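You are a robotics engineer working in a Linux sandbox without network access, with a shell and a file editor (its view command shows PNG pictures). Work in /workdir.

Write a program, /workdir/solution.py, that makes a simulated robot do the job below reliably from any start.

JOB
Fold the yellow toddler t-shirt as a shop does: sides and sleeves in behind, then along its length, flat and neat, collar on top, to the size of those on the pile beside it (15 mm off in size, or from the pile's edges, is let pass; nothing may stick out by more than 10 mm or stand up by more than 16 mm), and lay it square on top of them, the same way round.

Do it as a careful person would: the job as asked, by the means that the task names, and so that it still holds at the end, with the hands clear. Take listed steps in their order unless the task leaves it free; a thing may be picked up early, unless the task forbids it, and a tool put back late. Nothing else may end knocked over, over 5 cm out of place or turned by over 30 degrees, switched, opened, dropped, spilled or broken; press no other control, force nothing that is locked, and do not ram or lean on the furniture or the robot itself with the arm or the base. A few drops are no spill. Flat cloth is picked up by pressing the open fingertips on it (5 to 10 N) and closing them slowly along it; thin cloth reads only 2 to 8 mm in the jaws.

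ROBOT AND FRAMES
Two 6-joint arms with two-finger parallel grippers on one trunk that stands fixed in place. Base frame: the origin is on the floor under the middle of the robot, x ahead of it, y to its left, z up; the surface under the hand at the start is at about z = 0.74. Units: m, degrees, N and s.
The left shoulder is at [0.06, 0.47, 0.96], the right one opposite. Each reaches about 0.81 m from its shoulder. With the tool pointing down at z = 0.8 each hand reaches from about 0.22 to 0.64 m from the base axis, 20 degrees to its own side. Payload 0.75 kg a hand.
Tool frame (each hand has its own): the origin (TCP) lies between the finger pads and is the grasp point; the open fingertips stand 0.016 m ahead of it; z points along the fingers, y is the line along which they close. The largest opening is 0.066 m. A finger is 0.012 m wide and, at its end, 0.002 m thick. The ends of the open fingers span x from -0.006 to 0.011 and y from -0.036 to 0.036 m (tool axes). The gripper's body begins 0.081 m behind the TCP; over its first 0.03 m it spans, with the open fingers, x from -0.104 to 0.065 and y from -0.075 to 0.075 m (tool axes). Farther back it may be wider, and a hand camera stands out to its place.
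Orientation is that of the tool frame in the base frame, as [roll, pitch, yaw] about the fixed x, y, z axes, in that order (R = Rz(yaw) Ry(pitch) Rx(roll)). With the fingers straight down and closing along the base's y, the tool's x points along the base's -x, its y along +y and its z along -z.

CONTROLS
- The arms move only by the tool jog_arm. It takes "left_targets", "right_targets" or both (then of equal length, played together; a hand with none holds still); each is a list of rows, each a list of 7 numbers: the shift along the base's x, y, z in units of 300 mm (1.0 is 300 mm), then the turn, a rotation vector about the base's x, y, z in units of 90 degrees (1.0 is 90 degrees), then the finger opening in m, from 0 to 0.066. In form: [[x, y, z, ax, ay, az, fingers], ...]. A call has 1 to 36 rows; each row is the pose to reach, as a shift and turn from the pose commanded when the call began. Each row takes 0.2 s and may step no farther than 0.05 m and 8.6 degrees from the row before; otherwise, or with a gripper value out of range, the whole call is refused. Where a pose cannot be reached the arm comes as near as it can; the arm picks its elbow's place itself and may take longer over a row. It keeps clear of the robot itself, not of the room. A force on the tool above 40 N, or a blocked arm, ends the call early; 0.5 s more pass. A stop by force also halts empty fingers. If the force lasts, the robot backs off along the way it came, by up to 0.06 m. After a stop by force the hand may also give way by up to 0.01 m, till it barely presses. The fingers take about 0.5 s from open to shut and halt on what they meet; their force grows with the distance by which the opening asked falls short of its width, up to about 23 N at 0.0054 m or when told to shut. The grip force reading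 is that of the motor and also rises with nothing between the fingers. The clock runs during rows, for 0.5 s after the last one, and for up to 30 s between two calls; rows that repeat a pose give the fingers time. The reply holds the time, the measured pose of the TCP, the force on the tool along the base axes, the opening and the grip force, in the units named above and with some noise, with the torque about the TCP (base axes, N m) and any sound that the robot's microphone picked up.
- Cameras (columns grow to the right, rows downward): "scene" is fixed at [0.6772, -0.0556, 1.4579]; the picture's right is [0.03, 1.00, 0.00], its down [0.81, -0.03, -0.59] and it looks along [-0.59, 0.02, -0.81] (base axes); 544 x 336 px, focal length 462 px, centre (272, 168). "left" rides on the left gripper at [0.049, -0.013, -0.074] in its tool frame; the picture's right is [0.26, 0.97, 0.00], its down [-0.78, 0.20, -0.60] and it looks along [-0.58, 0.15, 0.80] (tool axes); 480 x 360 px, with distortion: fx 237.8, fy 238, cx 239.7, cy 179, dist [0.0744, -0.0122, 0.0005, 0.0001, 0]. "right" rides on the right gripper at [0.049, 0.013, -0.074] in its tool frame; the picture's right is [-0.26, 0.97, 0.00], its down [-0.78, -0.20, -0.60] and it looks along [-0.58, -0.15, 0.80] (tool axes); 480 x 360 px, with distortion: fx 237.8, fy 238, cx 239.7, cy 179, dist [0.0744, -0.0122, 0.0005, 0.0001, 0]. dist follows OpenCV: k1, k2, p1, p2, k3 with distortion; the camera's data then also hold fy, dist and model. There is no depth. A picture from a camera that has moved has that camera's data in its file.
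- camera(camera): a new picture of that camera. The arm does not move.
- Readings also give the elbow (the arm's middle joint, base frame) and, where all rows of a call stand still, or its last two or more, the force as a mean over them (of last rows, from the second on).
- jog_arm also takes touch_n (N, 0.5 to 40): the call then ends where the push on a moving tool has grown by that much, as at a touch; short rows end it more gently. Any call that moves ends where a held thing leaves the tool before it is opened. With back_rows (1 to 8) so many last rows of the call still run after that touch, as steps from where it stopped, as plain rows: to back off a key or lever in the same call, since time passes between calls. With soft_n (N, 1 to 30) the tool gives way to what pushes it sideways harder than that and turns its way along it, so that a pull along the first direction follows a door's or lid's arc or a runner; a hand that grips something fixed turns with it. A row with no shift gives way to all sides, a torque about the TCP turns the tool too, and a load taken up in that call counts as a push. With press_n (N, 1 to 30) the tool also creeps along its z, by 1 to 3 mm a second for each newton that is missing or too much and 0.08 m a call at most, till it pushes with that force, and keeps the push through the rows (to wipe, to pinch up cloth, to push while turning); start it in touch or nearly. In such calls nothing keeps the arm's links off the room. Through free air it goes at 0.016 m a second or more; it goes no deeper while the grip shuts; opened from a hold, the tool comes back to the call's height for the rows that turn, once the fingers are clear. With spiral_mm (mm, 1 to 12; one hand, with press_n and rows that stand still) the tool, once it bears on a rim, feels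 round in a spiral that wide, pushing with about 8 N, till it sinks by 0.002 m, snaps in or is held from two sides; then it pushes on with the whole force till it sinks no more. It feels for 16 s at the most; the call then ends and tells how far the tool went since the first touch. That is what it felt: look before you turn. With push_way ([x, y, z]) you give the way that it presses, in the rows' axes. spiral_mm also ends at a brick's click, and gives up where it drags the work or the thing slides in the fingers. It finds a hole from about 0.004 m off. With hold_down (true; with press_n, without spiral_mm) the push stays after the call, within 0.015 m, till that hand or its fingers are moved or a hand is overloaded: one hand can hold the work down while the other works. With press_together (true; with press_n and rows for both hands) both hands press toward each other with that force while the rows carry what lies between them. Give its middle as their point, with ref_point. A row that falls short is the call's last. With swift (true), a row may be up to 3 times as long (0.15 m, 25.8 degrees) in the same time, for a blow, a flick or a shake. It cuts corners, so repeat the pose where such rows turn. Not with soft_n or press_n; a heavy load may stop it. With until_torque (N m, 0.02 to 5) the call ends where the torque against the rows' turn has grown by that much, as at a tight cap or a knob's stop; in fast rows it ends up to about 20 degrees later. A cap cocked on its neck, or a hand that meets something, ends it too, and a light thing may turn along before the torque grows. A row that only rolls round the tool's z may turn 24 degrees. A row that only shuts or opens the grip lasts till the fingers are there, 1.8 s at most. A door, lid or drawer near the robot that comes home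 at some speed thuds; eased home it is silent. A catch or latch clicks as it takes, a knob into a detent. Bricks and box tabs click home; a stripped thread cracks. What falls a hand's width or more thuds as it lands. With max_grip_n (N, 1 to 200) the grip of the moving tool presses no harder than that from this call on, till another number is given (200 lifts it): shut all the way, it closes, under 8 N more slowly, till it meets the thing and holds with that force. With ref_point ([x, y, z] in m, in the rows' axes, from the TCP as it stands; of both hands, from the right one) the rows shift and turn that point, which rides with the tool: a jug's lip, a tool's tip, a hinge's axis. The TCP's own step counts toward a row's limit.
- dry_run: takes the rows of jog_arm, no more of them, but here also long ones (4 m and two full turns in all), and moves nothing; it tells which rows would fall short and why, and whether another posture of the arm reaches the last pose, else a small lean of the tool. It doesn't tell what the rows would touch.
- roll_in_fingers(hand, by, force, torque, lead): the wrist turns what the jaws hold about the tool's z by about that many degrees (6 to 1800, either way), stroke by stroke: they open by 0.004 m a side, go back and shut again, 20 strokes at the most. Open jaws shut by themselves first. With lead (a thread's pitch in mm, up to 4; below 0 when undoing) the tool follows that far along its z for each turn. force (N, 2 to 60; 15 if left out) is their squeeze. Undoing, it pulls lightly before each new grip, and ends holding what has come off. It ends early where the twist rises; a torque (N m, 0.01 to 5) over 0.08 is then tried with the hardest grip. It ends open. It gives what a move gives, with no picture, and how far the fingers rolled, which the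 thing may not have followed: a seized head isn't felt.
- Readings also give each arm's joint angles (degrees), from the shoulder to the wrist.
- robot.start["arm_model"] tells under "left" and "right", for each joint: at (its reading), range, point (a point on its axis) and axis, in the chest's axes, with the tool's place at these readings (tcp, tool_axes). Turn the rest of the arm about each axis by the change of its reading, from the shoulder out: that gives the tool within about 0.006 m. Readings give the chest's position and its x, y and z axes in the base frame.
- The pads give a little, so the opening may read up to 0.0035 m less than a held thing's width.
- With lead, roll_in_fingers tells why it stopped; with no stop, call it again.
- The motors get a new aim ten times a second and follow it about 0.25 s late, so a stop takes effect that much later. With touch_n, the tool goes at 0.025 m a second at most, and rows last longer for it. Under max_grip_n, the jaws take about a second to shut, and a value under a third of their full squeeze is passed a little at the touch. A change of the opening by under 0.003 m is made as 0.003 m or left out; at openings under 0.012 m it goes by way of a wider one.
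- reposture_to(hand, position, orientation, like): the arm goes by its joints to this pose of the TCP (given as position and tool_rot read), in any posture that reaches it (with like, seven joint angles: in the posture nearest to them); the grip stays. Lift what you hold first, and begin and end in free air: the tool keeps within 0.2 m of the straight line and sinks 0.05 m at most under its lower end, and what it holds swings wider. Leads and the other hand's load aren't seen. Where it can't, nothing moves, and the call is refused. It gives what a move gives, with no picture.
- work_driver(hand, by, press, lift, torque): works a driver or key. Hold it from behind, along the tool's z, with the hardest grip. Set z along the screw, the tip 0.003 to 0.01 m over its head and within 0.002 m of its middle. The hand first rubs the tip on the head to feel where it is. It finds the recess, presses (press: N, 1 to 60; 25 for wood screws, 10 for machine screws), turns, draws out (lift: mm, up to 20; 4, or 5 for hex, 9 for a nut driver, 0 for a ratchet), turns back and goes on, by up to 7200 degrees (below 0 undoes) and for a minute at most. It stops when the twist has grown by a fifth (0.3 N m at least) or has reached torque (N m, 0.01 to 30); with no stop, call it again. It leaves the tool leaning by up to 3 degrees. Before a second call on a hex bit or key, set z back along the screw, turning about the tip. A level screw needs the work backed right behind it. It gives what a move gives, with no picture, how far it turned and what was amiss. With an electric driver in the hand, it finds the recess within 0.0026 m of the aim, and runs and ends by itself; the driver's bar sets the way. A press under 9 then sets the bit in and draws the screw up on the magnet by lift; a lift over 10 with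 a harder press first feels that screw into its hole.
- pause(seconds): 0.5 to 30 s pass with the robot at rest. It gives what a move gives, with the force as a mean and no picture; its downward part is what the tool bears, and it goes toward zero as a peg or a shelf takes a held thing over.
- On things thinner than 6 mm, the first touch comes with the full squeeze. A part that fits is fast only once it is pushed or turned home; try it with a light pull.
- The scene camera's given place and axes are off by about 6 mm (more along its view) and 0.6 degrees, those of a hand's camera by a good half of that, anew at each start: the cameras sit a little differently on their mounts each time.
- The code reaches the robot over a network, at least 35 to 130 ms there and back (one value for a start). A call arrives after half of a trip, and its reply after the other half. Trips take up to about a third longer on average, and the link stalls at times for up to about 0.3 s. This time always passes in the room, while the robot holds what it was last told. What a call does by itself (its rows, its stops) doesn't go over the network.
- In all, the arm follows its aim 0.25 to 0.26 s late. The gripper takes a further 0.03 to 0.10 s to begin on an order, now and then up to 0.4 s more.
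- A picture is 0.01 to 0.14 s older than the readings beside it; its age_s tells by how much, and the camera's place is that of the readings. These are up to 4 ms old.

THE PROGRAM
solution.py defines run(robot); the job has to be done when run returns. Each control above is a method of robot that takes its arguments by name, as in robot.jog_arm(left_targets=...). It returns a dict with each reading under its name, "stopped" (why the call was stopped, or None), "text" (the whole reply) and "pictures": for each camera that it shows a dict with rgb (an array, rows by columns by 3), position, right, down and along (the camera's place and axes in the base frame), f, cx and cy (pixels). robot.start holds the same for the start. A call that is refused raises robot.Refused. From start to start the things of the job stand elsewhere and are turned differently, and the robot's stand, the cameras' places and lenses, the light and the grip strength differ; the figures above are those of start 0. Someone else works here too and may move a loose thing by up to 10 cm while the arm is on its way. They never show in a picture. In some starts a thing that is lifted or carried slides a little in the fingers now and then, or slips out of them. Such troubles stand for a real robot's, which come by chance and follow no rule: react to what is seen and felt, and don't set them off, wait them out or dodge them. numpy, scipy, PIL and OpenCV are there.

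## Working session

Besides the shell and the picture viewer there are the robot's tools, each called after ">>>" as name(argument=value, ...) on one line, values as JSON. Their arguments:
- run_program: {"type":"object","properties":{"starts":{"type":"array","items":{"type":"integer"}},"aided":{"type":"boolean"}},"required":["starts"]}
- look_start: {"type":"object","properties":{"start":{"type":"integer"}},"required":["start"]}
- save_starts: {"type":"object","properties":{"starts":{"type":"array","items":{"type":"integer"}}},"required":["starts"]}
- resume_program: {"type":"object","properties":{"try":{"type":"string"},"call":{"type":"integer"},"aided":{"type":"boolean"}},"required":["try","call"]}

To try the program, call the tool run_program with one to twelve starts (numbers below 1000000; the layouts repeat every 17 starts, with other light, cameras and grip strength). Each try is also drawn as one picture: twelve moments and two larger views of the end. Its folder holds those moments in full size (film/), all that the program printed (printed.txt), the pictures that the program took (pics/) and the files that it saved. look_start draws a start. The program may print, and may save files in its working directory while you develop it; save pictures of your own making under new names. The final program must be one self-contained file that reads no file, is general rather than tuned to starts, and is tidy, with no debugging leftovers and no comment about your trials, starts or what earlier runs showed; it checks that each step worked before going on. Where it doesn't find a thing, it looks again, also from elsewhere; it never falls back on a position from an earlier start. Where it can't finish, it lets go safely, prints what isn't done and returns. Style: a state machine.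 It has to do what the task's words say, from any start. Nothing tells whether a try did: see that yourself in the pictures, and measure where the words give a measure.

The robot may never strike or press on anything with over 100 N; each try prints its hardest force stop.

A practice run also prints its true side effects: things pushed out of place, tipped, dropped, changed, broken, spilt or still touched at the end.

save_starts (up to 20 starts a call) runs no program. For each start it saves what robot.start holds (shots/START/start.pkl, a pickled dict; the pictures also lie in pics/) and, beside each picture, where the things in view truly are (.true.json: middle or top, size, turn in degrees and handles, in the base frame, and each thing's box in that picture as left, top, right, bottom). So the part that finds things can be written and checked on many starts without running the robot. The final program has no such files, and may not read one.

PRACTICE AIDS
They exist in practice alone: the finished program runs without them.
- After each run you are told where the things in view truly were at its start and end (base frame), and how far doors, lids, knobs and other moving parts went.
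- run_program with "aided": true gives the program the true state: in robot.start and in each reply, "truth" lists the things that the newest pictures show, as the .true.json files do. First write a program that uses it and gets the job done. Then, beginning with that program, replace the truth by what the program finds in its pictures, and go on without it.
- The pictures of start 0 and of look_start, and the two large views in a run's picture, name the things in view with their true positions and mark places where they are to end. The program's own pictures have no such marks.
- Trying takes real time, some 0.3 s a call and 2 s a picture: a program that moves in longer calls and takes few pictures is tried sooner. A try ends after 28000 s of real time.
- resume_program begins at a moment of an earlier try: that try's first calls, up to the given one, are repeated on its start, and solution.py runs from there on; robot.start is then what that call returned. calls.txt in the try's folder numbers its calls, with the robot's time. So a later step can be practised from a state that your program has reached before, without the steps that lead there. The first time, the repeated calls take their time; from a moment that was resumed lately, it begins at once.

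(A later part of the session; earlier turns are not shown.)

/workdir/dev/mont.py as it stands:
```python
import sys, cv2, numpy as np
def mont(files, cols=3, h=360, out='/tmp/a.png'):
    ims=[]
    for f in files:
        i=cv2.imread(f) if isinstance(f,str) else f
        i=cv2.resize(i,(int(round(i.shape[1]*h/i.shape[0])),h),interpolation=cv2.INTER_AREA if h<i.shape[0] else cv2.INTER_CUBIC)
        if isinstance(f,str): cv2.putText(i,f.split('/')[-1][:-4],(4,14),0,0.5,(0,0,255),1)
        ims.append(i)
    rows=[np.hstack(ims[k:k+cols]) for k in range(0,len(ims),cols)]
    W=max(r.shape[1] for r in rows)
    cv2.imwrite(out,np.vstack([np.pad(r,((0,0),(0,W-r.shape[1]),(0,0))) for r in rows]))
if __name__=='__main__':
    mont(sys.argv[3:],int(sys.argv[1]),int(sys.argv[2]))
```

```bash
cd /workdir/runs; d=009_start225; cut -c1-210 $d/log.txt | sed 's/rerr=[^F]*//; s/ box .*//' | grep -v "view\]"; ls -l --time-style=full-iso $d/pics/*.png | awk '{print substr($7,1,8), $9}' | sed 's/009_start225.pics.//' | tr '\n' ' '
```

```text
    l tip=[0.5038, 0.1478, 0.9972] err=[3.8, -2.2, -2.8] F=[1.4, -0.3, 0.1] o=0.0661 g=0.1 q=[36, 41, 36, 2, 97, -24]
    r tip=[0.5006, -0.1463, 0.9984] err=[0.6, 3.7, -1.6] F=[0.3, -0.8, 0.0] o=0.0658 g=0.1 q=[37, 41, 37, -2, 100, -22]
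    l tip=[0.3443, 0.1347, 0.9803] err=[4.3, -5.3, 0.3] F=[3.0, -4.4, 1.0] o=0.0661 g=0.1 q=[48, 19, 77, 5, 86, 38]
    r tip=[0.3417, -0.1359, 0.9808] err=[1.7, 4.1, 0.8] F=[2.7, 2.6, 1.4] o=0.0658 g=0.1 q=[49, 19, 77, 1, 89, 40]
    TRUTH [[0.28, -0.033, 0.75], [0.288, 0.053, 0.754], [0.567, -0.038, 0.759], [0.575, 0.032, 0.759]] neck [0.649, -0.006, 0.742] top 0.774 c [0.472, -0.002, 0.747]
    STRIP [ 0.254   0.0075 -0.0284  0.4056  0.1717] 0.76
[89 hem hover] t=92.1 
    l tip=[0.2644, 0.0661, 0.7641] err=[2.7, -3.0, -3.5] F=[0.6, -0.8, 1.2] o=0.0381 g=0.1 q=[61, 29, 109, 13, 26, 141]
    r tip=[0.2615, -0.0532, 0.7691] err=[3.2, 1.1, 1.6] F=[0.3, 0.2, 1.9] o=0.0378 g=0.1 q=[63, 30, 107, 6, 30, 151]
[92 hem press] t=93.2 right hand out of reach, approached as far as the arm can: row 2 (row 2: the arm would meet the robot's body; short by 0.008 m and 0.0 degrees)
    l tip=[0.2627, 0.0687, 0.7532] err=[0.9, -0.4, 7.7] F=[0.5, -2.1, 1.3] o=0.0381 g=0.2 q=[61, 30, 110, 14, 24, 140]
    r tip=[0.2568, -0.0539, 0.7609] err=[-1.5, 0.4, 15.4] F=[-0.4, 1.0, 0.6] o=0.0378 g=0.1 q=[63, 30, 108, 7, 29, 150]
[93 hem press2] t=94.0 right hand out of reach, approached as far as the arm can: row 1 (row 1: the arm would meet the robot's body; short by 0.005 m and 0.0 degrees)
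    l tip=[0.2623, 0.0687, 0.749] err=[0.5, -0.4, 3.5] F=[-0.6, -0.3, 1.9] o=0.0381 g=0.0 q=[61, 30, 110, 14, 23, 140]
    r tip=[0.2567, -0.0541, 0.7608] err=[-1.6, 0.2, 15.3] F=[0.4, -0.3, 1.0] o=0.0378 g=0.2 q=[63, 30, 108, 7, 29, 150]
[96 hem shut] t=96.6 
    l tip=[0.2799, 0.0693, 0.7494] err=[-0.8, 0.5, 4.9] F=[-2.1, 2.7, 0.8] o=0.0 g=23.9 q=[59, 31, 108, 14, 24, 138]
    r tip=[0.2747, -0.0527, 0.7588] err=[-2.5, 2.5, 14.3] F=[-2.0, -2.7, 1.1] o=0.0 g=23.6 q=[61, 32, 105, 8, 30, 147]
    PINCH hem {'left': 0.0, 'right': 0.0}
== saved hem at call 98
[99 over] t=102.3 
    l tip=[0.6192, 0.0549, 0.7819] err=[3.1, -4.3, 13.9] F=[-3.5, 2.3, 1.2] o=0.0 g=23.5 q=[28, 67, 39, 42, 48, 94]
    r tip=[0.6145, -0.0563, 0.7906] err=[1.9, 8.4, 22.6] F=[-5.4, -3.0, 0.9] o=0.0 g=23.2 q=[28, 68, 36, 34, 55, 104]
    TRUTH [[0.279, -0.032, 0.75], [0.288, 0.057, 0.751], [0.567, -0.038, 0.759], [0.574, 0.032, 0.759]] neck [0.649, -0.006, 0.742] top 0.769 c [0.472, -0.002, 0.747]
[103 open] t=103.9 
    l tip=[0.6187, 0.0556, 0.779] err=[2.5, -3.7, 11.0] F=[-6.1, 3.0, 1.1] o=0.0301 g=0.0 q=[28, 67, 38, 42, 48, 93]
    r tip=[0.6159, -0.0559, 0.7915] err=[3.2, 8.8, 23.5] F=[4.7, 2.0, 0.2] o=0.0301 g=0.1 q=[28, 67, 36, 34, 54, 104]
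[104 off] t=105.3 
    l tip=[0.6192, 0.0562, 0.8515] err=[3.0, -3.1, 3.5] F=[-1.0, -0.4, -2.3] o=0.0301 g=0.1 q=[28, 62, 36, 38, 55, 100]
    r tip=[0.6104, -0.0582, 0.8563] err=[-2.3, 6.5, 8.3] F=[1.8, 0.3, -2.1] o=0.0301 g=0.0 q=[28, 61, 35, 31, 61, 109]
    TRUTH [[0.279, -0.032, 0.75], [0.288, 0.057, 0.751], [0.567, -0.038, 0.759], [0.574, 0.032, 0.759]] neck [0.649, -0.006, 0.742] top 0.769 c [0.472, -0.002, 0.747]
    l tip=[0.5618, 0.1438, 0.9935] err=[1.8, -6.2, 13.5] F=[-2.5, 2.1, -1.1] o=0.0661 g=0.0 q=[33, 48, 25, 2, 92, -27]
    r tip=[0.5625, -0.1434, 1.0011] err=[2.5, 6.6, 21.1] F=[3.3, 2.0, -0.4] o=0.0661 g=0.1 q=[33, 53, 16, -2, 100, -25]
    l tip=[0.4727, 0.135, 0.9873] err=[2.7, -5.0, 7.3] F=[6.3, -5.0, 1.5] o=0.0661 g=0.1 q=[38, 40, 41, 3, 98, 29]
    r tip=[0.4727, -0.1335, 0.9973] err=[2.7, 6.5, 17.3] F=[3.4, 2.6, 0.8] o=0.0661 g=0.1 q=[39, 42, 36, -1, 104, 31]
    TRUTH [[0.279, -0.032, 0.75], [0.288, 0.057, 0.751], [0.567, -0.038, 0.759], [0.574, 0.032, 0.759]] neck [0.649, -0.006, 0.742] top 0.769 c [0.472, -0.002, 0.747]
    PACK [ 0.4098  0.0028 -0.0328  0.2467  0.1685] 0.91
== saved length at call 112
[113 ] t=114.9 
    l tip=[0.4228, 0.2192, 0.9407] err=[2.8, -0.8, 10.7] F=[1.8, -1.6, 0.2] o=0.0661 g=0.0 q=[25, 9, 103, 26, 54, -65]
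    r tip=[0.3816, -0.3511, 1.0701] err=[1.6, 8.9, 20.1] F=[2.7, 1.2, 1.1] o=0.0661 g=0.0 q=[20, -2, 88, 0, 96, 21]
[116 edge hover] t=118.8 
    r tip=[0.419, 0.0119, 0.8088] err=[0.1, 9.1, 21.3] F=[-0.3, 0.3, 1.0] o=0.0528 g=0.0 q=[52, 50, 59, 4, 60, 142]
[118 edge press] t=121.8 
    r tip=[0.414, 0.0022, 0.7471] err=[-4.9, -0.6, -0.5] F=[0.5, 0.6, 9.8] o=0.0518 g=0.5 q=[52, 55, 62, 4, 54, 142]
[119 edge press2] t=122.7 
    r tip=[0.4138, 0.002, 0.7471] err=[-5.0, -0.8, -0.5] F=[-0.3, 0.4, 8.4] o=0.0518 g=0.1 q=[52, 55, 62, 4, 54, 142]
[121 edge shut] t=125.3 
    r tip=[0.4391, -0.0001, 0.7467] err=[-5.7, -1.8, 0.5] F=[-4.4, -3.7, 3.6] o=0.0046 g=3.8 q=[49, 58, 54, 4, 59, 141]
    PINCH edge {'right': 0.0046}
== saved edge at call 124
[125 lift] t=128.7 
    r tip=[0.4766, -0.0034, 1.0131] err=[1.8, -4.1, -3.1] F=[0.8, 2.5, -1.3] o=0.0046 g=3.2 q=[46, 41, 38, 5, 77, 140]
    TRUTH [[0.451, -0.006, 0.882], [0.471, 0.012, 0.885], [0.518, -0.02, 0.853], [0.517, -0.026, 0.805]] neck [0.55, 0.019, 0.791] top 1.022 c [0.481, -0.001, 0.904]
[128 carry] t=133.7 
    r tip=[0.4875, -0.2181, 1.0141] err=[1.1, -2.6, 1.4] F=[6.2, 4.1, 0.9] o=0.0028 g=29.7 q=[31, 32, 50, -2, 101, 19]
[129 carry] t=138.5 
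    r tip=[0.5039, -0.3794, 1.0115] err=[1.3, -3.2, 1.5] F=[4.6, 1.2, 0.8] o=0.0032 g=30.3 q=[13, 20, 69, -4, 93, -86]
    TRUTH [[0.533, -0.373, 0.884], [0.522, -0.387, 0.883], [0.472, -0.359, 0.84], [0.475, -0.342, 0.803]] neck [0.454, -0.361, 0.787] top 1.017 c [0.502, -0.377, 0.9]
== saved carry at call 130
[131 lay] t=144.2 
    r tip=[0.2956, -0.4184, 0.8039] err=[-0.9, -2.1, 3.9] F=[0.6, -0.1, 1.6] o=0.0032 g=30.1 q=[13, 1, 143, -3, 38, -84]
    TRUTH [[0.405, -0.369, 0.808], [0.409, -0.411, 0.828], [0.45, -0.383, 0.793], [0.46, -0.349, 0.782]] neck [0.454, -0.374, 0.787] top 0.843 c [0.382, -0.397, 0.798]
[135 open] t=145.6 
    r tip=[0.2845, -0.4194, 0.8044] err=[-0.2, -0.8, 4.4] F=[2.0, -0.1, -1.2] o=0.0301 g=0.0 q=[14, -1, 145, -3, 38, -84]
[137 off] t=148.1 
    r tip=[0.2601, -0.4243, 0.9034] err=[-0.0, -1.0, 3.4] F=[0.7, -0.3, -1.6] o=0.0301 g=0.1 q=[14, -22, 141, -3, 63, -84]
[138 see] t=151.8 
    r tip=[0.355, -0.4063, 1.0355] err=[-0.3, -1.5, 5.5] F=[2.7, -0.7, 1.8] o=0.0658 g=0.1 q=[12, -10, 103, -1, 89, 4]
[140 see] t=155.8 
    r tip=[0.3382, -0.2088, 0.8321] err=[1.4, -4.2, 2.1] F=[0.4, -0.1, 0.3] o=0.0658 g=0.0 q=[53, 27, 98, -20, 73, 143]
    TRUTH [[0.404, -0.367, 0.808], [0.408, -0.411, 0.827], [0.451, -0.382, 0.792], [0.46, -0.349, 0.782]] neck [0.454, -0.374, 0.788] top 0.842 c [0.383, -0.397, 0.797]
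== saved end at call 142
00:00:00 095_scene.png 00:00:00 097_left.png 00:00:00 098_right.png 00:00:00 100_left.png 00:00:00 101_right.png 00:00:00 104_left.png 00:00:00 105_right.png 00:00:00 108_left.png 00:00:00 109_right.png 00:00:00 111_left.png 00:00:00 112_right.png 00:00:00 115_scene.png 00:00:00 116_left.png 00:00:00 117_right.png 00:00:00 120_scene.png 00:00:00 122_left.png 00:00:00 123_right.png 00:00:00 126_left.png 00:00:00 127_right.png 00:00:00 128_scene.png 00:00:00 130_left.png 00:00:00 131_right.png 00:00:00 134_right.png 00:00:00 137_right.png 00:00:00 140_right.png 00:00:00 141_left.png 00:00:00 142_scene.png 00:00:00 144_left.png 00:00:00 145_scene.png 00:00:00 149_scene.png 00:00:00 151_scene.png 00:00:00 152_left.png 00:00:00 153_right.png 00:00:00 155_scene.png 00:00:00 158_right.png 00:00:00 161_right.png 00:00:00 162_scene.png 
```

View /workdir/runs/009_start225/film.png

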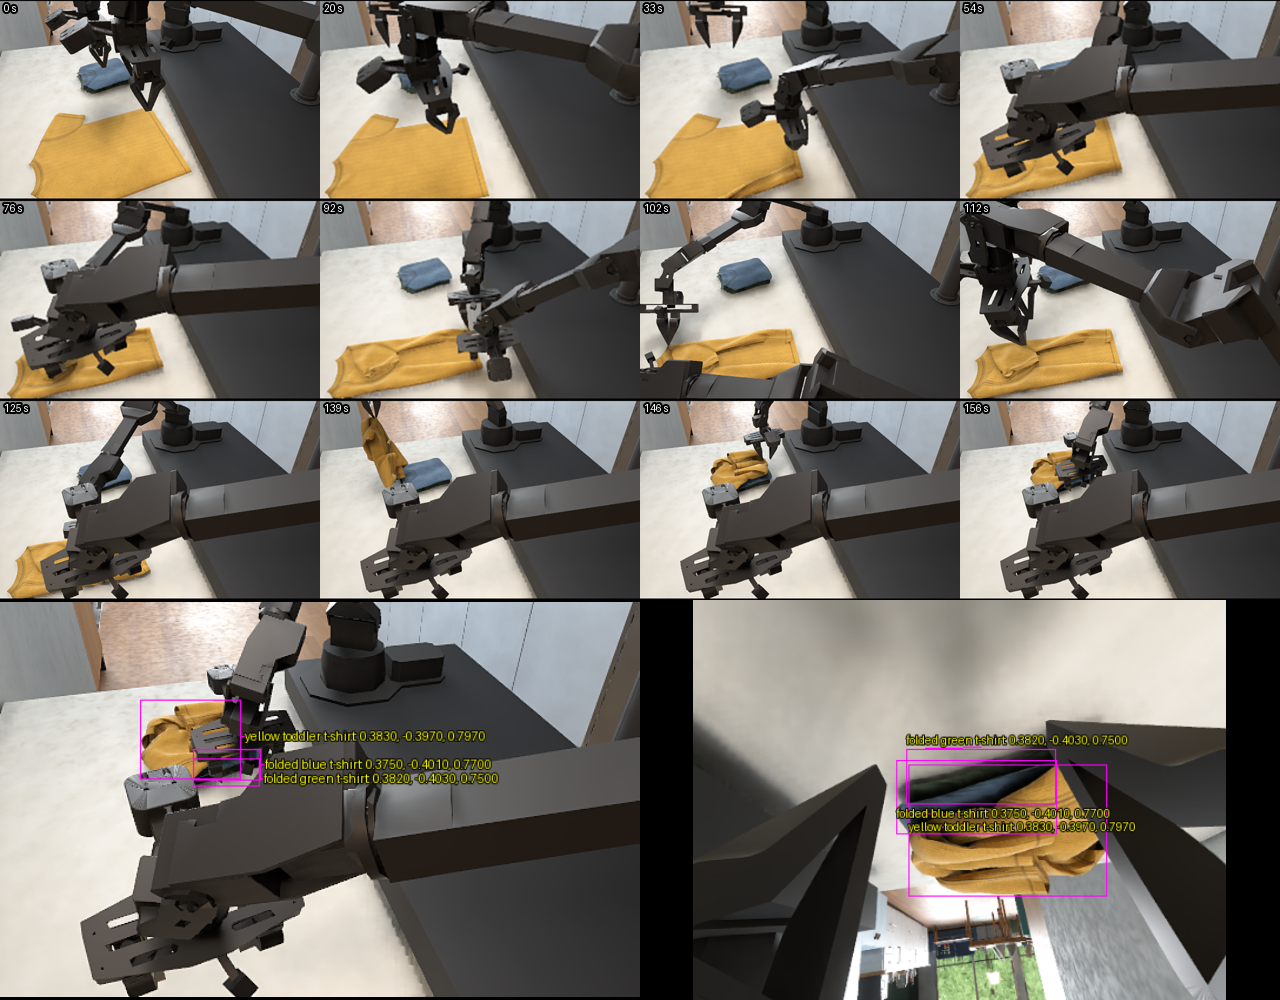

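```bash
cd /workdir/runs/009_start225/pics; python3 ../../../dev/mont.py 3 420 104_left.png 140_right.png 144_left.png 145_scene.png 149_scene.png 151_scene.png 153_right.png 158_right.png 131_right.png
```

```text
(no output)
```

View /tmp/a.png

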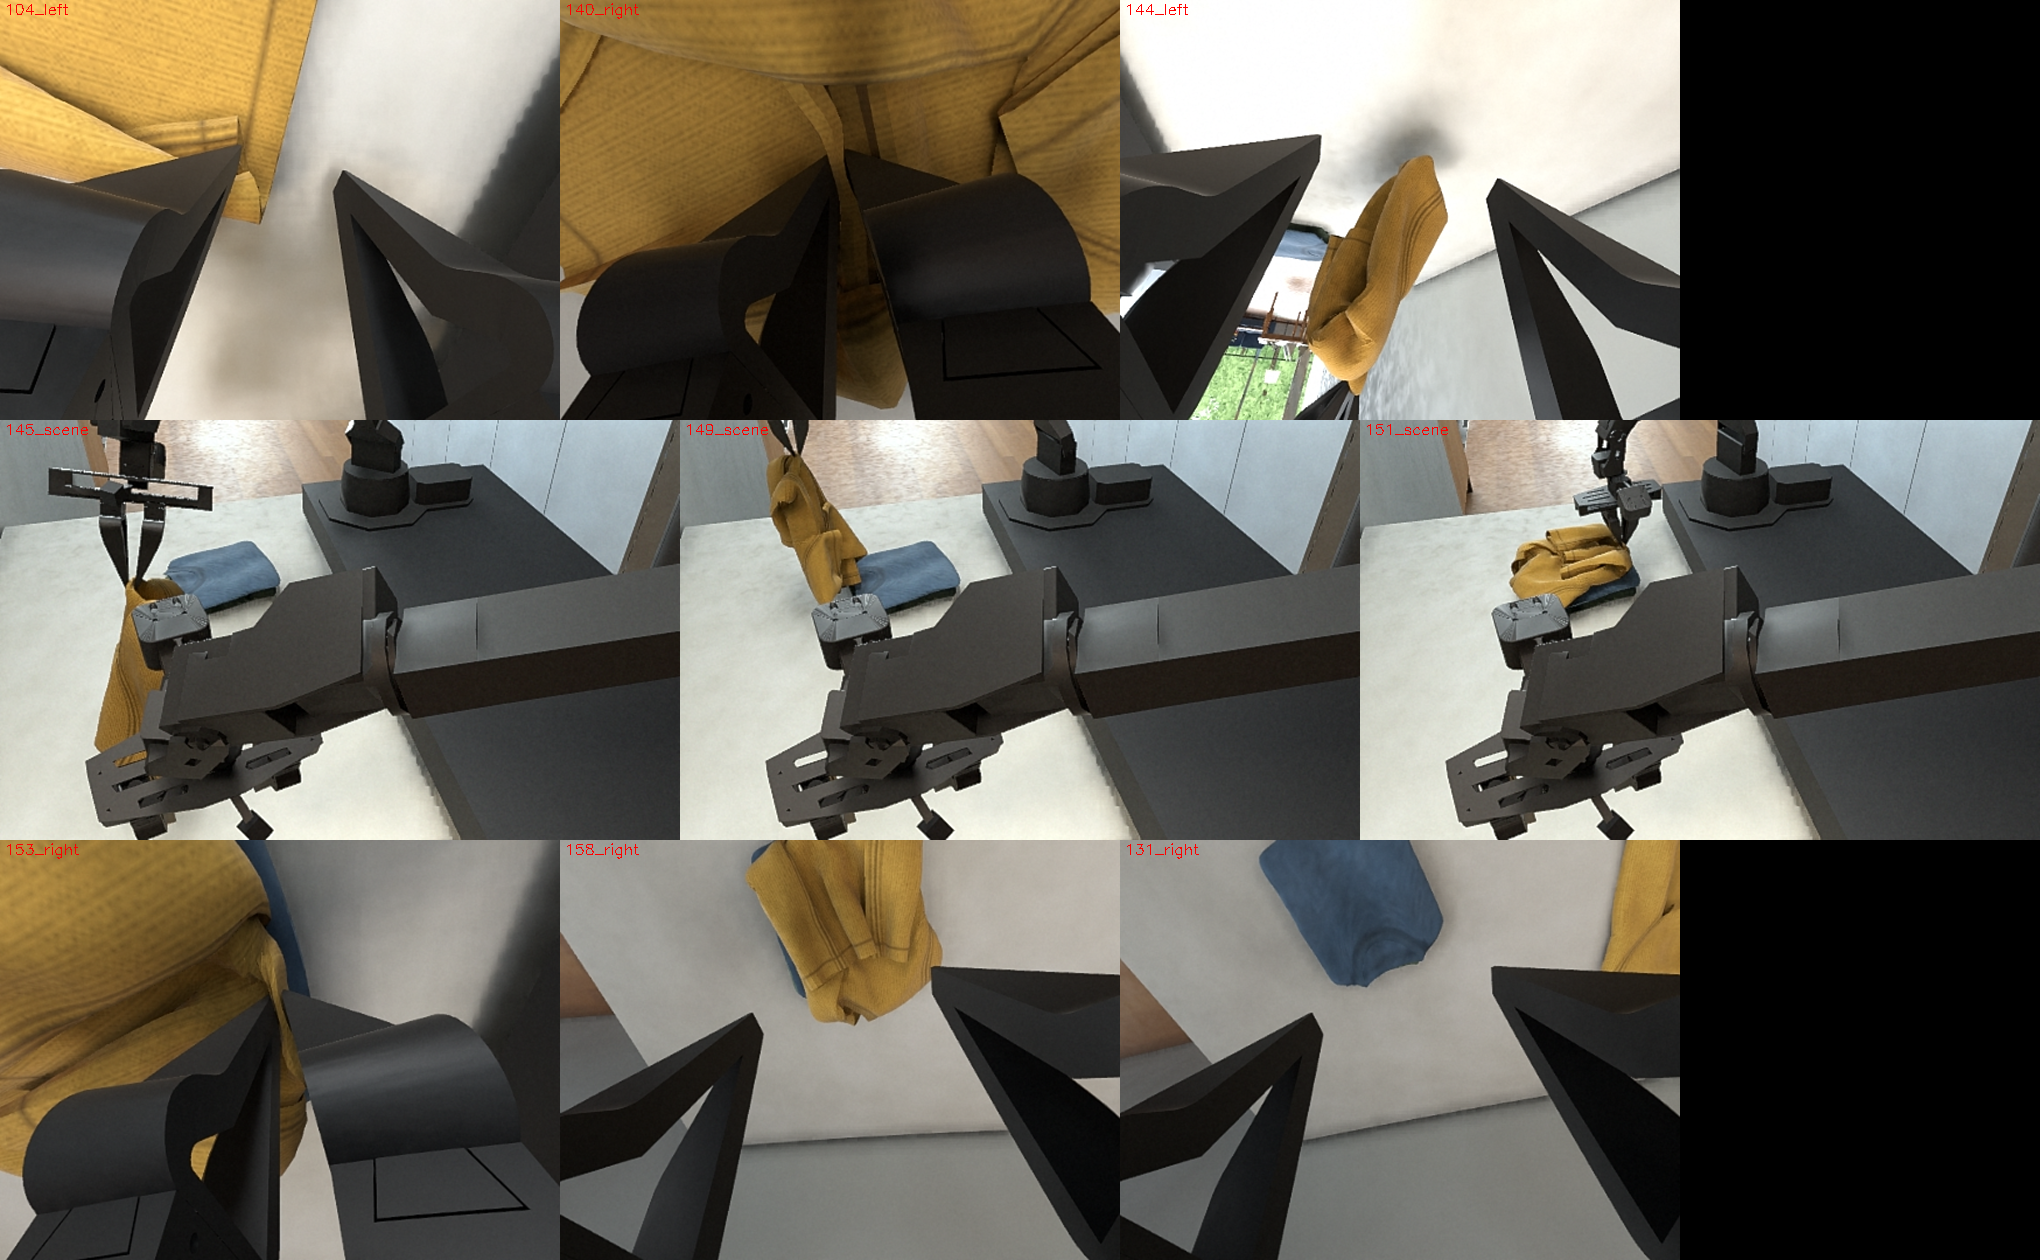

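```bash
cd /workdir/runs; F=""; for s in 205 245 285 308 348 391; do F="$F $(ls 007_start$s/pics/*_left.png | tail -1) $(ls 007_start$s/pics/*_scene.png | tail -1)"; done; python3 ../dev/mont.py 4 340 $F
```

```text
(no output)
```

View /tmp/a.png

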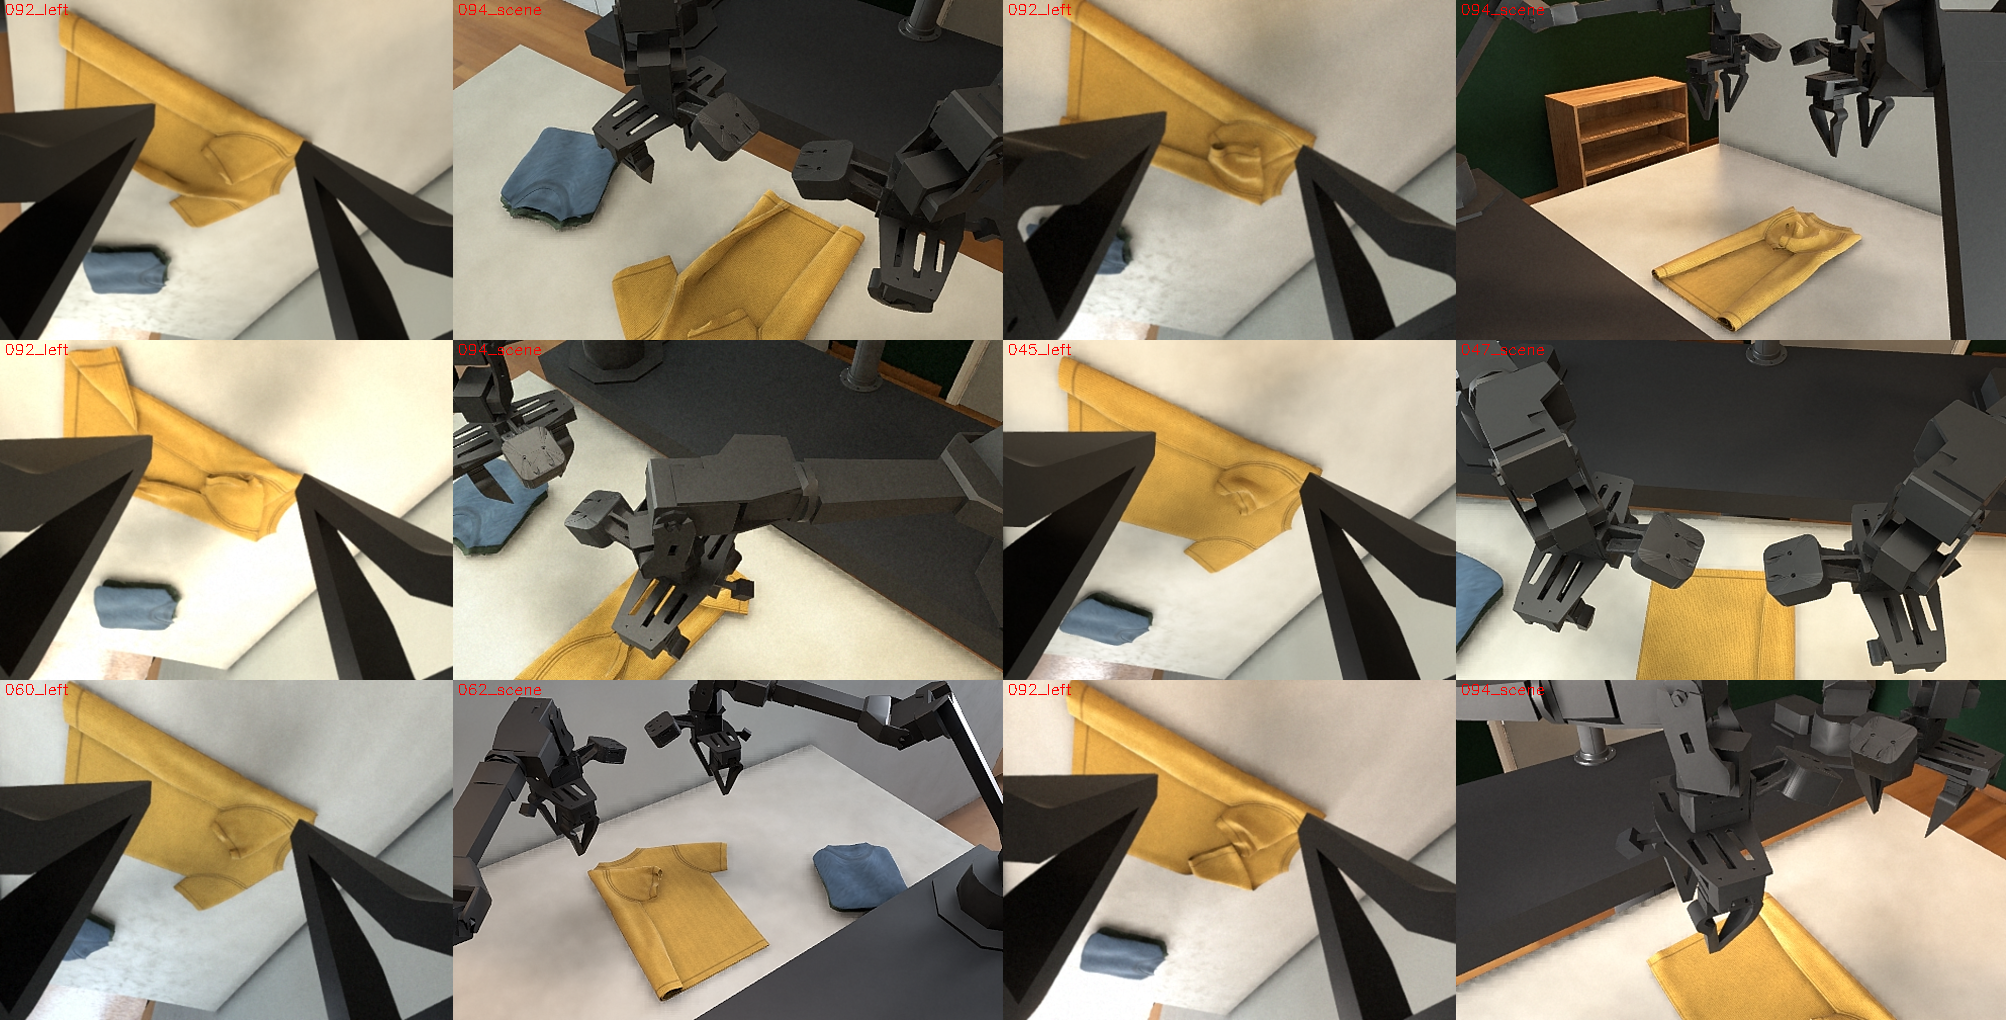

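```bash
cd /workdir/dev; ls -la; cat lib1.py
```

```text
total 61592
drwxr-xr-x 2 agent agent     4096 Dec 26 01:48 .
drwxr-xr-x 7 agent agent     4096 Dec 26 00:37 ..
-rw-r--r-- 1 agent agent 62945568 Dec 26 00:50 cam.pkl
-rw-r--r-- 1 agent agent     1197 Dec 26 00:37 e1.py
-rw-r--r-- 1 agent agent     1528 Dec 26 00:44 e2.py
-rw-r--r-- 1 agent agent     1548 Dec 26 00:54 e3.py
-rw-r--r-- 1 agent agent     1154 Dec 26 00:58 e4.py
-rw-r--r-- 1 agent agent     2217 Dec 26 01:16 e5.py
-rw-r--r-- 1 agent agent     3090 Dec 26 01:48 e6.py
-rw-r--r-- 1 agent agent     5015 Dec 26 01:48 exp1.py
-rw-r--r-- 1 agent agent     4677 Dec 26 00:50 fitcam.py
-rw-r--r-- 1 agent agent     1968 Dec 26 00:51 fitoff.py
-rw-r--r-- 1 agent agent     3081 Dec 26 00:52 fitservo.py
-rw-r--r-- 1 agent agent     1352 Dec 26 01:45 fitservo2.py
-rw-r--r-- 1 agent agent     4731 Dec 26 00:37 lib0.py
-rw-r--r-- 1 agent agent    12103 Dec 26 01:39 lib1.py
-rw-r--r-- 1 agent agent     3851 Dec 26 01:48 mock.py
-rw-r--r-- 1 agent agent      681 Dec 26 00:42 mont.py
-rw-r--r-- 1 agent agent    11890 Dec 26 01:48 see1.py
-rw-r--r-- 1 agent agent     1991 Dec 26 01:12 t1.py
-rw-r--r-- 1 agent agent     2169 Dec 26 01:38 t2.py
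-rw-r--r-- 1 agent agent     1017 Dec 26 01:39 t3.py
-rw-r--r-- 1 agent agent     2384 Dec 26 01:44 t4.py
-rw-r--r-- 1 agent agent     1272 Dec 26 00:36 util.py
import math, time, pickle, os
from collections import namedtuple
import numpy as np, cv2
from scipy.spatial.transform import Rotation as Rot

HANDS = ("left", "right")
UP = np.array([0.0, 0.0, 1.0])
TIP = 0.016
WRIST = 0.200 + TIP
REACH = 0.590
TABLE = 0.74
Pose = namedtuple("Pose", "tip rot grip push", defaults=(0.0,))

def rotv(v): return cv2.Rodrigues(np.asarray(v, float))[0]
def logm(R): return Rot.from_matrix(R).as_rotvec()
def unit(v): v = np.asarray(v, float); return v / np.linalg.norm(v)
def rz(d): return rotv([0, 0, math.radians(d)])
def ry(d): return rotv([0, math.radians(d), 0])
def rx(d): return rotv([math.radians(d), 0, 0])
def attitude(yaw, lean=0.0, side=0.0):
    return rz(yaw) @ rx(side) @ ry(-lean) @ np.diag([-1.0, 1.0, -1.0])

class Arm:
    JOINTS = [0, 1, 3, 4, 5, 6]
    SAG = np.radians([0, 0.14, 0.14, 0.6, 0.6, 0])
    FRICTION = np.radians([0.24, 0.63, 0.46, 0.12, 0.06, 0.31])
    GIVE = 1 / np.array([200, 250, 200, 65, 65, 16])
    def __init__(s, name, start):
        s.name = name; s.side = 1 if name == "left" else -1
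        m = start["arm_model"][name]; chest = np.array(start["chest position"]); idx = s.JOINTS
        s.q0 = np.radians(np.array(m["at"])[idx]); s.limits = np.radians(np.array(m["range"])[idx])
        s.points = np.array(m["point"])[idx] + chest
        s.axes = np.array([unit(a) for a in np.array(m["axis"])[idx]])
        s.tcp0 = np.array(m["tcp"]) + chest
        s.rot0 = Rot.from_matrix(np.array(m["tool_axes"]).T).as_matrix()
        s.shoulder = s.points[1]
        s.offsets = np.zeros(6); s.mount = np.zeros(6); s.stick = np.zeros(6); s.bias = np.zeros(6)
        s.take(start); s.resync()
        p = start["pictures"][name]
        s.camera = (s.read_R.T @ (p["position"] - s.read_p), s.read_R.T @ Rot.from_matrix(np.array([p["right"], p["down"], p["along"]]).T).as_matrix())
    def fk(s, q):
        R, t, P, A = np.eye(3), np.zeros(3), [], []
        for point, axis, angle in zip(s.points, s.axes, q - s.q0):
            P.append(R @ point + t); A.append(R @ axis)
            turn = rotv(axis * angle)
            t = t + R @ (point - turn @ point); R = R @ turn
        P, A, p, R = np.array(P), np.array(A), R @ s.tcp0 + t, R @ s.rot0
        J = np.vstack([np.cross(A, p - P).T, A.T])
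        G = np.zeros(6)
        for c, w, n in (((P[1] + P[2]) / 2, 7.8, 2), ((P[2] + P[4]) / 2, 8.8, 4), (P[4] + 0.09 * R[:, 2], 7.8, 6)):
            G[:n] += w * ((c - P[:n])[:, 0] * A[:n, 1] - (c - P[:n])[:, 1] * A[:n, 0])
        return p, R, J, G
    def ik(s, p, R, q):
        w = np.array([1, 1, 1, 0.2, 0.2, 0.2])
        for _ in range(40):
            pp, RR, J, _ = s.fk(q)
            e = w * np.r_[p - pp, cv2.Rodrigues(R @ RR.T)[0].ravel()]
            if np.linalg.norm(e) < 1e-4: break
            J = J * w[:, None]
            dq = J.T @ np.linalg.solve(J @ J.T + 2e-5 * np.eye(6), e)
            q = np.clip(q + dq * min(1, 0.3 / np.abs(dq).max()), s.limits[:, 0], s.limits[:, 1])
        return q, np.linalg.norm(e)
    def take(s, r):
        s.q = np.radians(np.array(r[s.name + "_joint angles"])[s.JOINTS])
        s.read_p = np.array(r[s.name + "_position"], float)
        s.read_R = Rot.from_euler("xyz", r[s.name + "_tool_rot"], degrees=True).as_matrix()
        s.opening = r[s.name + "_opening"]; s.force = np.array(r[s.name + "_ft_force"])
    def where(s):
        p0, R0 = s.fk(s.q)[:2]; p1, R1 = s.fk(s.q + s.offsets)[:2]
        R = R1 @ R0.T @ s.read_R
        return s.read_p + p1 - p0 + TIP * R[:, 2], R
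    def resync(s):
        s.stick = np.zeros(6); s.bias = np.zeros(6); s.q_goal = s.q.copy()
        s.goal = Pose(*s.where(), min(s.opening, 0.066))
        s.sent = s.command(s.goal)
    def command(s, pose):
        q, miss = s.ik(pose.tip - TIP * pose.rot[:, 2], pose.rot, s.q_goal + s.offsets)
        if miss > 0.002: LOG(f"   IK miss {s.name} {miss:.4f} {np.degrees(q).round(0)}")
        J, G = s.fk(q)[2:]
        q = q - s.offsets
        s.stick = np.clip(s.stick + 2 * (q - s.q_goal), -s.FRICTION, s.FRICTION)
        s.q_goal = q
        p, R = s.fk(q - s.SAG * G + s.stick - s.GIVE * J[2] * pose.push)[:2]
        s.goal = pose
        return p + s.bias[:3], rotv(s.bias[3:]) @ R
    def error(s):
        tip, R = s.where()
        return np.r_[s.goal.tip - tip, logm(s.goal.rot @ R.T)]
    def within_reach(s, tip, R, axis=None):
        """Lean R outward (about axis, if given) till the wrist is in reach."""
        out = np.cross(tip - s.shoulder, UP)
        axis = unit(out) if axis is None else axis * np.sign(axis @ out)
        for lean in np.radians(np.arange(0, 60, 0.5)):
            Q = rotv(axis * lean) @ R
            if np.linalg.norm(tip - WRIST * Q[:, 2] - s.shoulder) <= REACH: break
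        return Q

def blend(a, b, t):
    return Pose(a.tip + (b.tip - a.tip) * t, rotv(logm(b.rot @ a.rot.T) * t) @ a.rot, a.grip + (b.grip - a.grip) * t, a.push + (b.push - a.push) * t)

_log = []
def LOG(x):
    with open("log.txt", "a") as f: f.write(x + "\n")

class Rig:
    def __init__(s, robot):
        s.robot = robot; s.seen = s.last = robot.start; s.n = 0; s.rec = []
        s.arms = {h: Arm(h, robot.start) for h in HANDS}
    def take(s, r):
        s.last = r; s.n += 1
        for a in s.arms.values(): a.take(r)
    def play(s, paths, tag="", learn=0.0, **kw):
        n = len(next(iter(paths.values()))); size = math.ceil(n / math.ceil(n / 36))
        for k in range(0, n, size):
            args = {}
            for h, path in paths.items():
                arm = s.arms[h]; p0, R0 = arm.sent; rows = []
                for pose in path[k:k + size]:
                    p, R = arm.command(pose)
                    dp, dw = p - arm.sent[0], logm(R @ arm.sent[1].T)
                    f = min(1, 0.049 / (np.linalg.norm(dp) + 1e-9), 0.148 / (np.linalg.norm(dw) + 1e-9))
                    p, R = arm.sent = arm.sent[0] + f * dp, rotv(f * dw) @ arm.sent[1]
                    rows.append([*((p - p0) / 0.3).tolist(), *(logm(R @ R0.T) / (math.pi / 2)).tolist(), float(np.clip(pose.grip, 0, 0.066))])
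                args[h + "_targets"] = rows
            s.take(s.robot.jog_arm(**args, **kw))
            L = s.last
            LOG(f"[{s.n} {tag}] t={L['clock']} " + " | ".join(l[:200] for l in L["text"].split("\n") if "row" in l or "sound" in l or "heard" in l))
            for h in paths:
                a = s.arms[h]; e = a.error()
                LOG(f"    {h[0]} tip={np.round(a.where()[0],4).tolist()} err={np.round(-1000*e[:3],1).tolist()} rerr={np.round(-np.degrees(e[3:]),1).tolist()} F={L[h+'_ft_force']} o={a.opening} g={L[h+'_finger_force']} q={np.degrees(a.q).round().astype(int).tolist()}")
                s.rec.append(dict(n=s.n, tag=tag, h=h, q=a.q, q_goal=a.q_goal, sent=a.sent, bias=a.bias.copy(), read={k: v for k, v in L.items() if k != "pictures"}, goal=tuple(a.goal)))
            if L["stopped"]:
                for h in paths:
                    g = s.arms[h].goal.grip; s.arms[h].resync(); s.arms[h].goal = s.arms[h].goal._replace(grip=g)
                return False
        for h in paths:
            a = s.arms[h]; e = a.error()
            a.bias += learn * np.r_[e[:3] - np.cross(e[3:], TIP * a.goal.rot[:, 2]), e[3:]]
        return True
    def leg(s, starts, goals, step=0.035, turn=7.0, n=1):
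        for h, b in goals.items():
            a = starts[h]
            n = max(n, math.ceil(np.linalg.norm(b.tip - a.tip) / step), math.ceil(np.degrees(np.linalg.norm(logm(b.rot @ a.rot.T))) / turn))
        paths = {h: [blend(starts[h], b, (k + 1) / n) for k in range(n)] for h, b in goals.items()}
        return {h: [p._replace(rot=s.arms[h].within_reach(p.tip, p.rot)) for p in path] for h, path in paths.items()}
    def go(s, *stages, step=0.035, turn=7.0, n=1, hold=0, **kw):
        now = {h: s.arms[h].goal for h in stages[0]}; paths = {h: [] for h in now}
        for goals in stages:
            for h, path in s.leg(now, goals, step, turn, n).items(): paths[h] += path
            now = goals
        return s.play({h: p + p[-1:] * hold for h, p in paths.items()}, **kw)
    def now(s, h, d=(0, 0, 0), **kw):
        g = s.arms[h].goal
        return g._replace(tip=g.tip + d, **kw)
    def pic(s, cam):
        r = s.robot.camera(camera=cam); s.n += 1; s.seen = r
        s.rec.append(dict(pic=r["pictures"][cam], n=s.n, cam=cam, q=s.arms[cam].q if cam in s.arms else None, keys=list(r), truth=r.get("truth")))
        return r["pictures"][cam]
    def truth(s):
        t = s.seen["truth"]; t = t["things"] if isinstance(t, dict) else t
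        t = [x for x in t if "yellow" in x["name"]]
        if t: LOG(f"    TRUTH {t[0]['own_corners']} neck {t[0]['neck']} top {t[0]['top_z']} c {t[0]['centre']} box {t[0]['corners']}"); return t[0]
    def save(s, name):
        pickle.dump(s.rec, open("rec.pkl", "wb"))
        pickle.dump(({h: dict(a.__dict__, goal=tuple(a.goal)) for h, a in s.arms.items()}, s.n), open(f"state_{name}.pkl", "wb"))
        LOG(f"== saved {name} at call {s.n}")
    def load(s, path):
        d, s.n = pickle.load(open(path, "rb"))
        for h, a in s.arms.items(): a.__dict__.update(d[h]); a.goal = Pose(*a.goal)

class Frame:
    def __init__(s, o, yaw): s.o = np.array([o[0], o[1], TABLE]); s.yaw = yaw; s.R = rz(yaw)
    def at(s, u, v, z=0.0): return s.o + s.R @ np.array([u, v, z])
def true_frame(T):
    c = np.array(T["own_corners"])[:, :2]; o = (c[0] + c[1]) / 2; v = (c[1] - c[0]) + (c[2] - c[3])
    u = unit((c[2] + c[3]) / 2 - o) + unit(np.array(T["neck"][:2]) - o) + 2 * unit([v[1], -v[0]]); u = unit(u)
    return Frame(o - 0.0075 * u, math.degrees(math.atan2(u[1], u[0])))
def start_no():
    import re
    m = re.search(r"start(\d+)", os.getcwd()); return int(m.group(1)) if m else -1

def drag(g, F, N, u=0.335, v=0.125):
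    def at(Fr, z, push=0):
        o = {}
        for h, a in g.arms.items():
            tip = Fr.at(u, a.side * v, z); R = attitude(Fr.yaw - a.side * 45)
            o[h] = Pose(tip, a.within_reach(tip, R, R[:, 1]), 0.0, push)
        return o
    g.go(at(F, 0.025), hold=1, learn=1, tag="hover")
    g.go(at(F, 0.002), at(F, 0.002, 3), at(N, 0.002, 3), step=0.008, hold=1, tag="drag")
    g.go(at(N, 0.002), at(N, 0.05), tag="up")
def look(g, tag="look"):
    g.go({h: Pose(np.array([0.40, a.side * 0.14, 1.08]), attitude(0), 0.066) for h, a in g.arms.items()}, learn=0.5, hold=1, tag=tag)
    g.pic("left"); g.pic("right"); g.pic("scene"); return g.truth()
def jaws(arm, inner, out, width, z=0.0, push=0.0, yaw_hint=None, scoop=0.0):
    """Pose with one fingertip at inner and the other width away along out."""
    yaw = math.degrees(math.atan2(out[1], out[0])) - 90
    mid = -arm.side * 45 if yaw_hint is None else yaw_hint
    yaw = mid + (yaw - mid + 90) % 180 - 90
    R = attitude(yaw); tip = inner + out * width / 2 + UP * z
    R = arm.within_reach(inner + out * 0.02, R, R[:, 1])
    return Pose(tip, R, width, push)
def pinch(g, spec, push=6, tag="pinch", pics=False):
    """spec: hand -> (inner, out, width)"""
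    P = lambda f, z, push=0: {h: jaws(g.arms[h], i, o, w * f, z, push) for h, (i, o, w) in spec.items()}
    g.go(P(1, 0.06), P(1, 0.022), hold=1, learn=1, tag=tag + " hover")
    g.go(P(1, 0.001), P(1, 0.001, push), step=0.008, n=2, hold=1, tag=tag + " press")
    if pics: [g.pic(h) for h in spec]
    g.go(P(0, 0.001, push), n=8, hold=2, tag=tag + " shut")
    if pics: [g.pic(h) for h in spec]
def arc(g, ends, height=0.8, n=16, t0=0, t1=1, starts=None, **kw):
    paths = {}
    for h, end in ends.items():
        a = starts[h]._replace(push=0); r = np.linalg.norm((end - a.tip)[:2]) / 2; path = []
        for t in np.linspace(t0, t1, int(round(n * (t1 - t0))) + 1)[1:]:
            tip = a.tip + (end - a.tip) * (1 - math.cos(math.pi * t)) / 2 + UP * height * r * math.sin(math.pi * t)
            path.append(Pose(tip, g.arms[h].within_reach(tip, a.rot), 0.0))
        paths[h] = path
    g.play(paths, **kw)
def release(g, hands, width=0.03):
    g.go({h: g.now(h, grip=width) for h in hands}, n=3, hold=1, tag="open")
    g.go({h: g.now(h, UP * 0.08) for h in hands}, step=0.02, tag="off")
```

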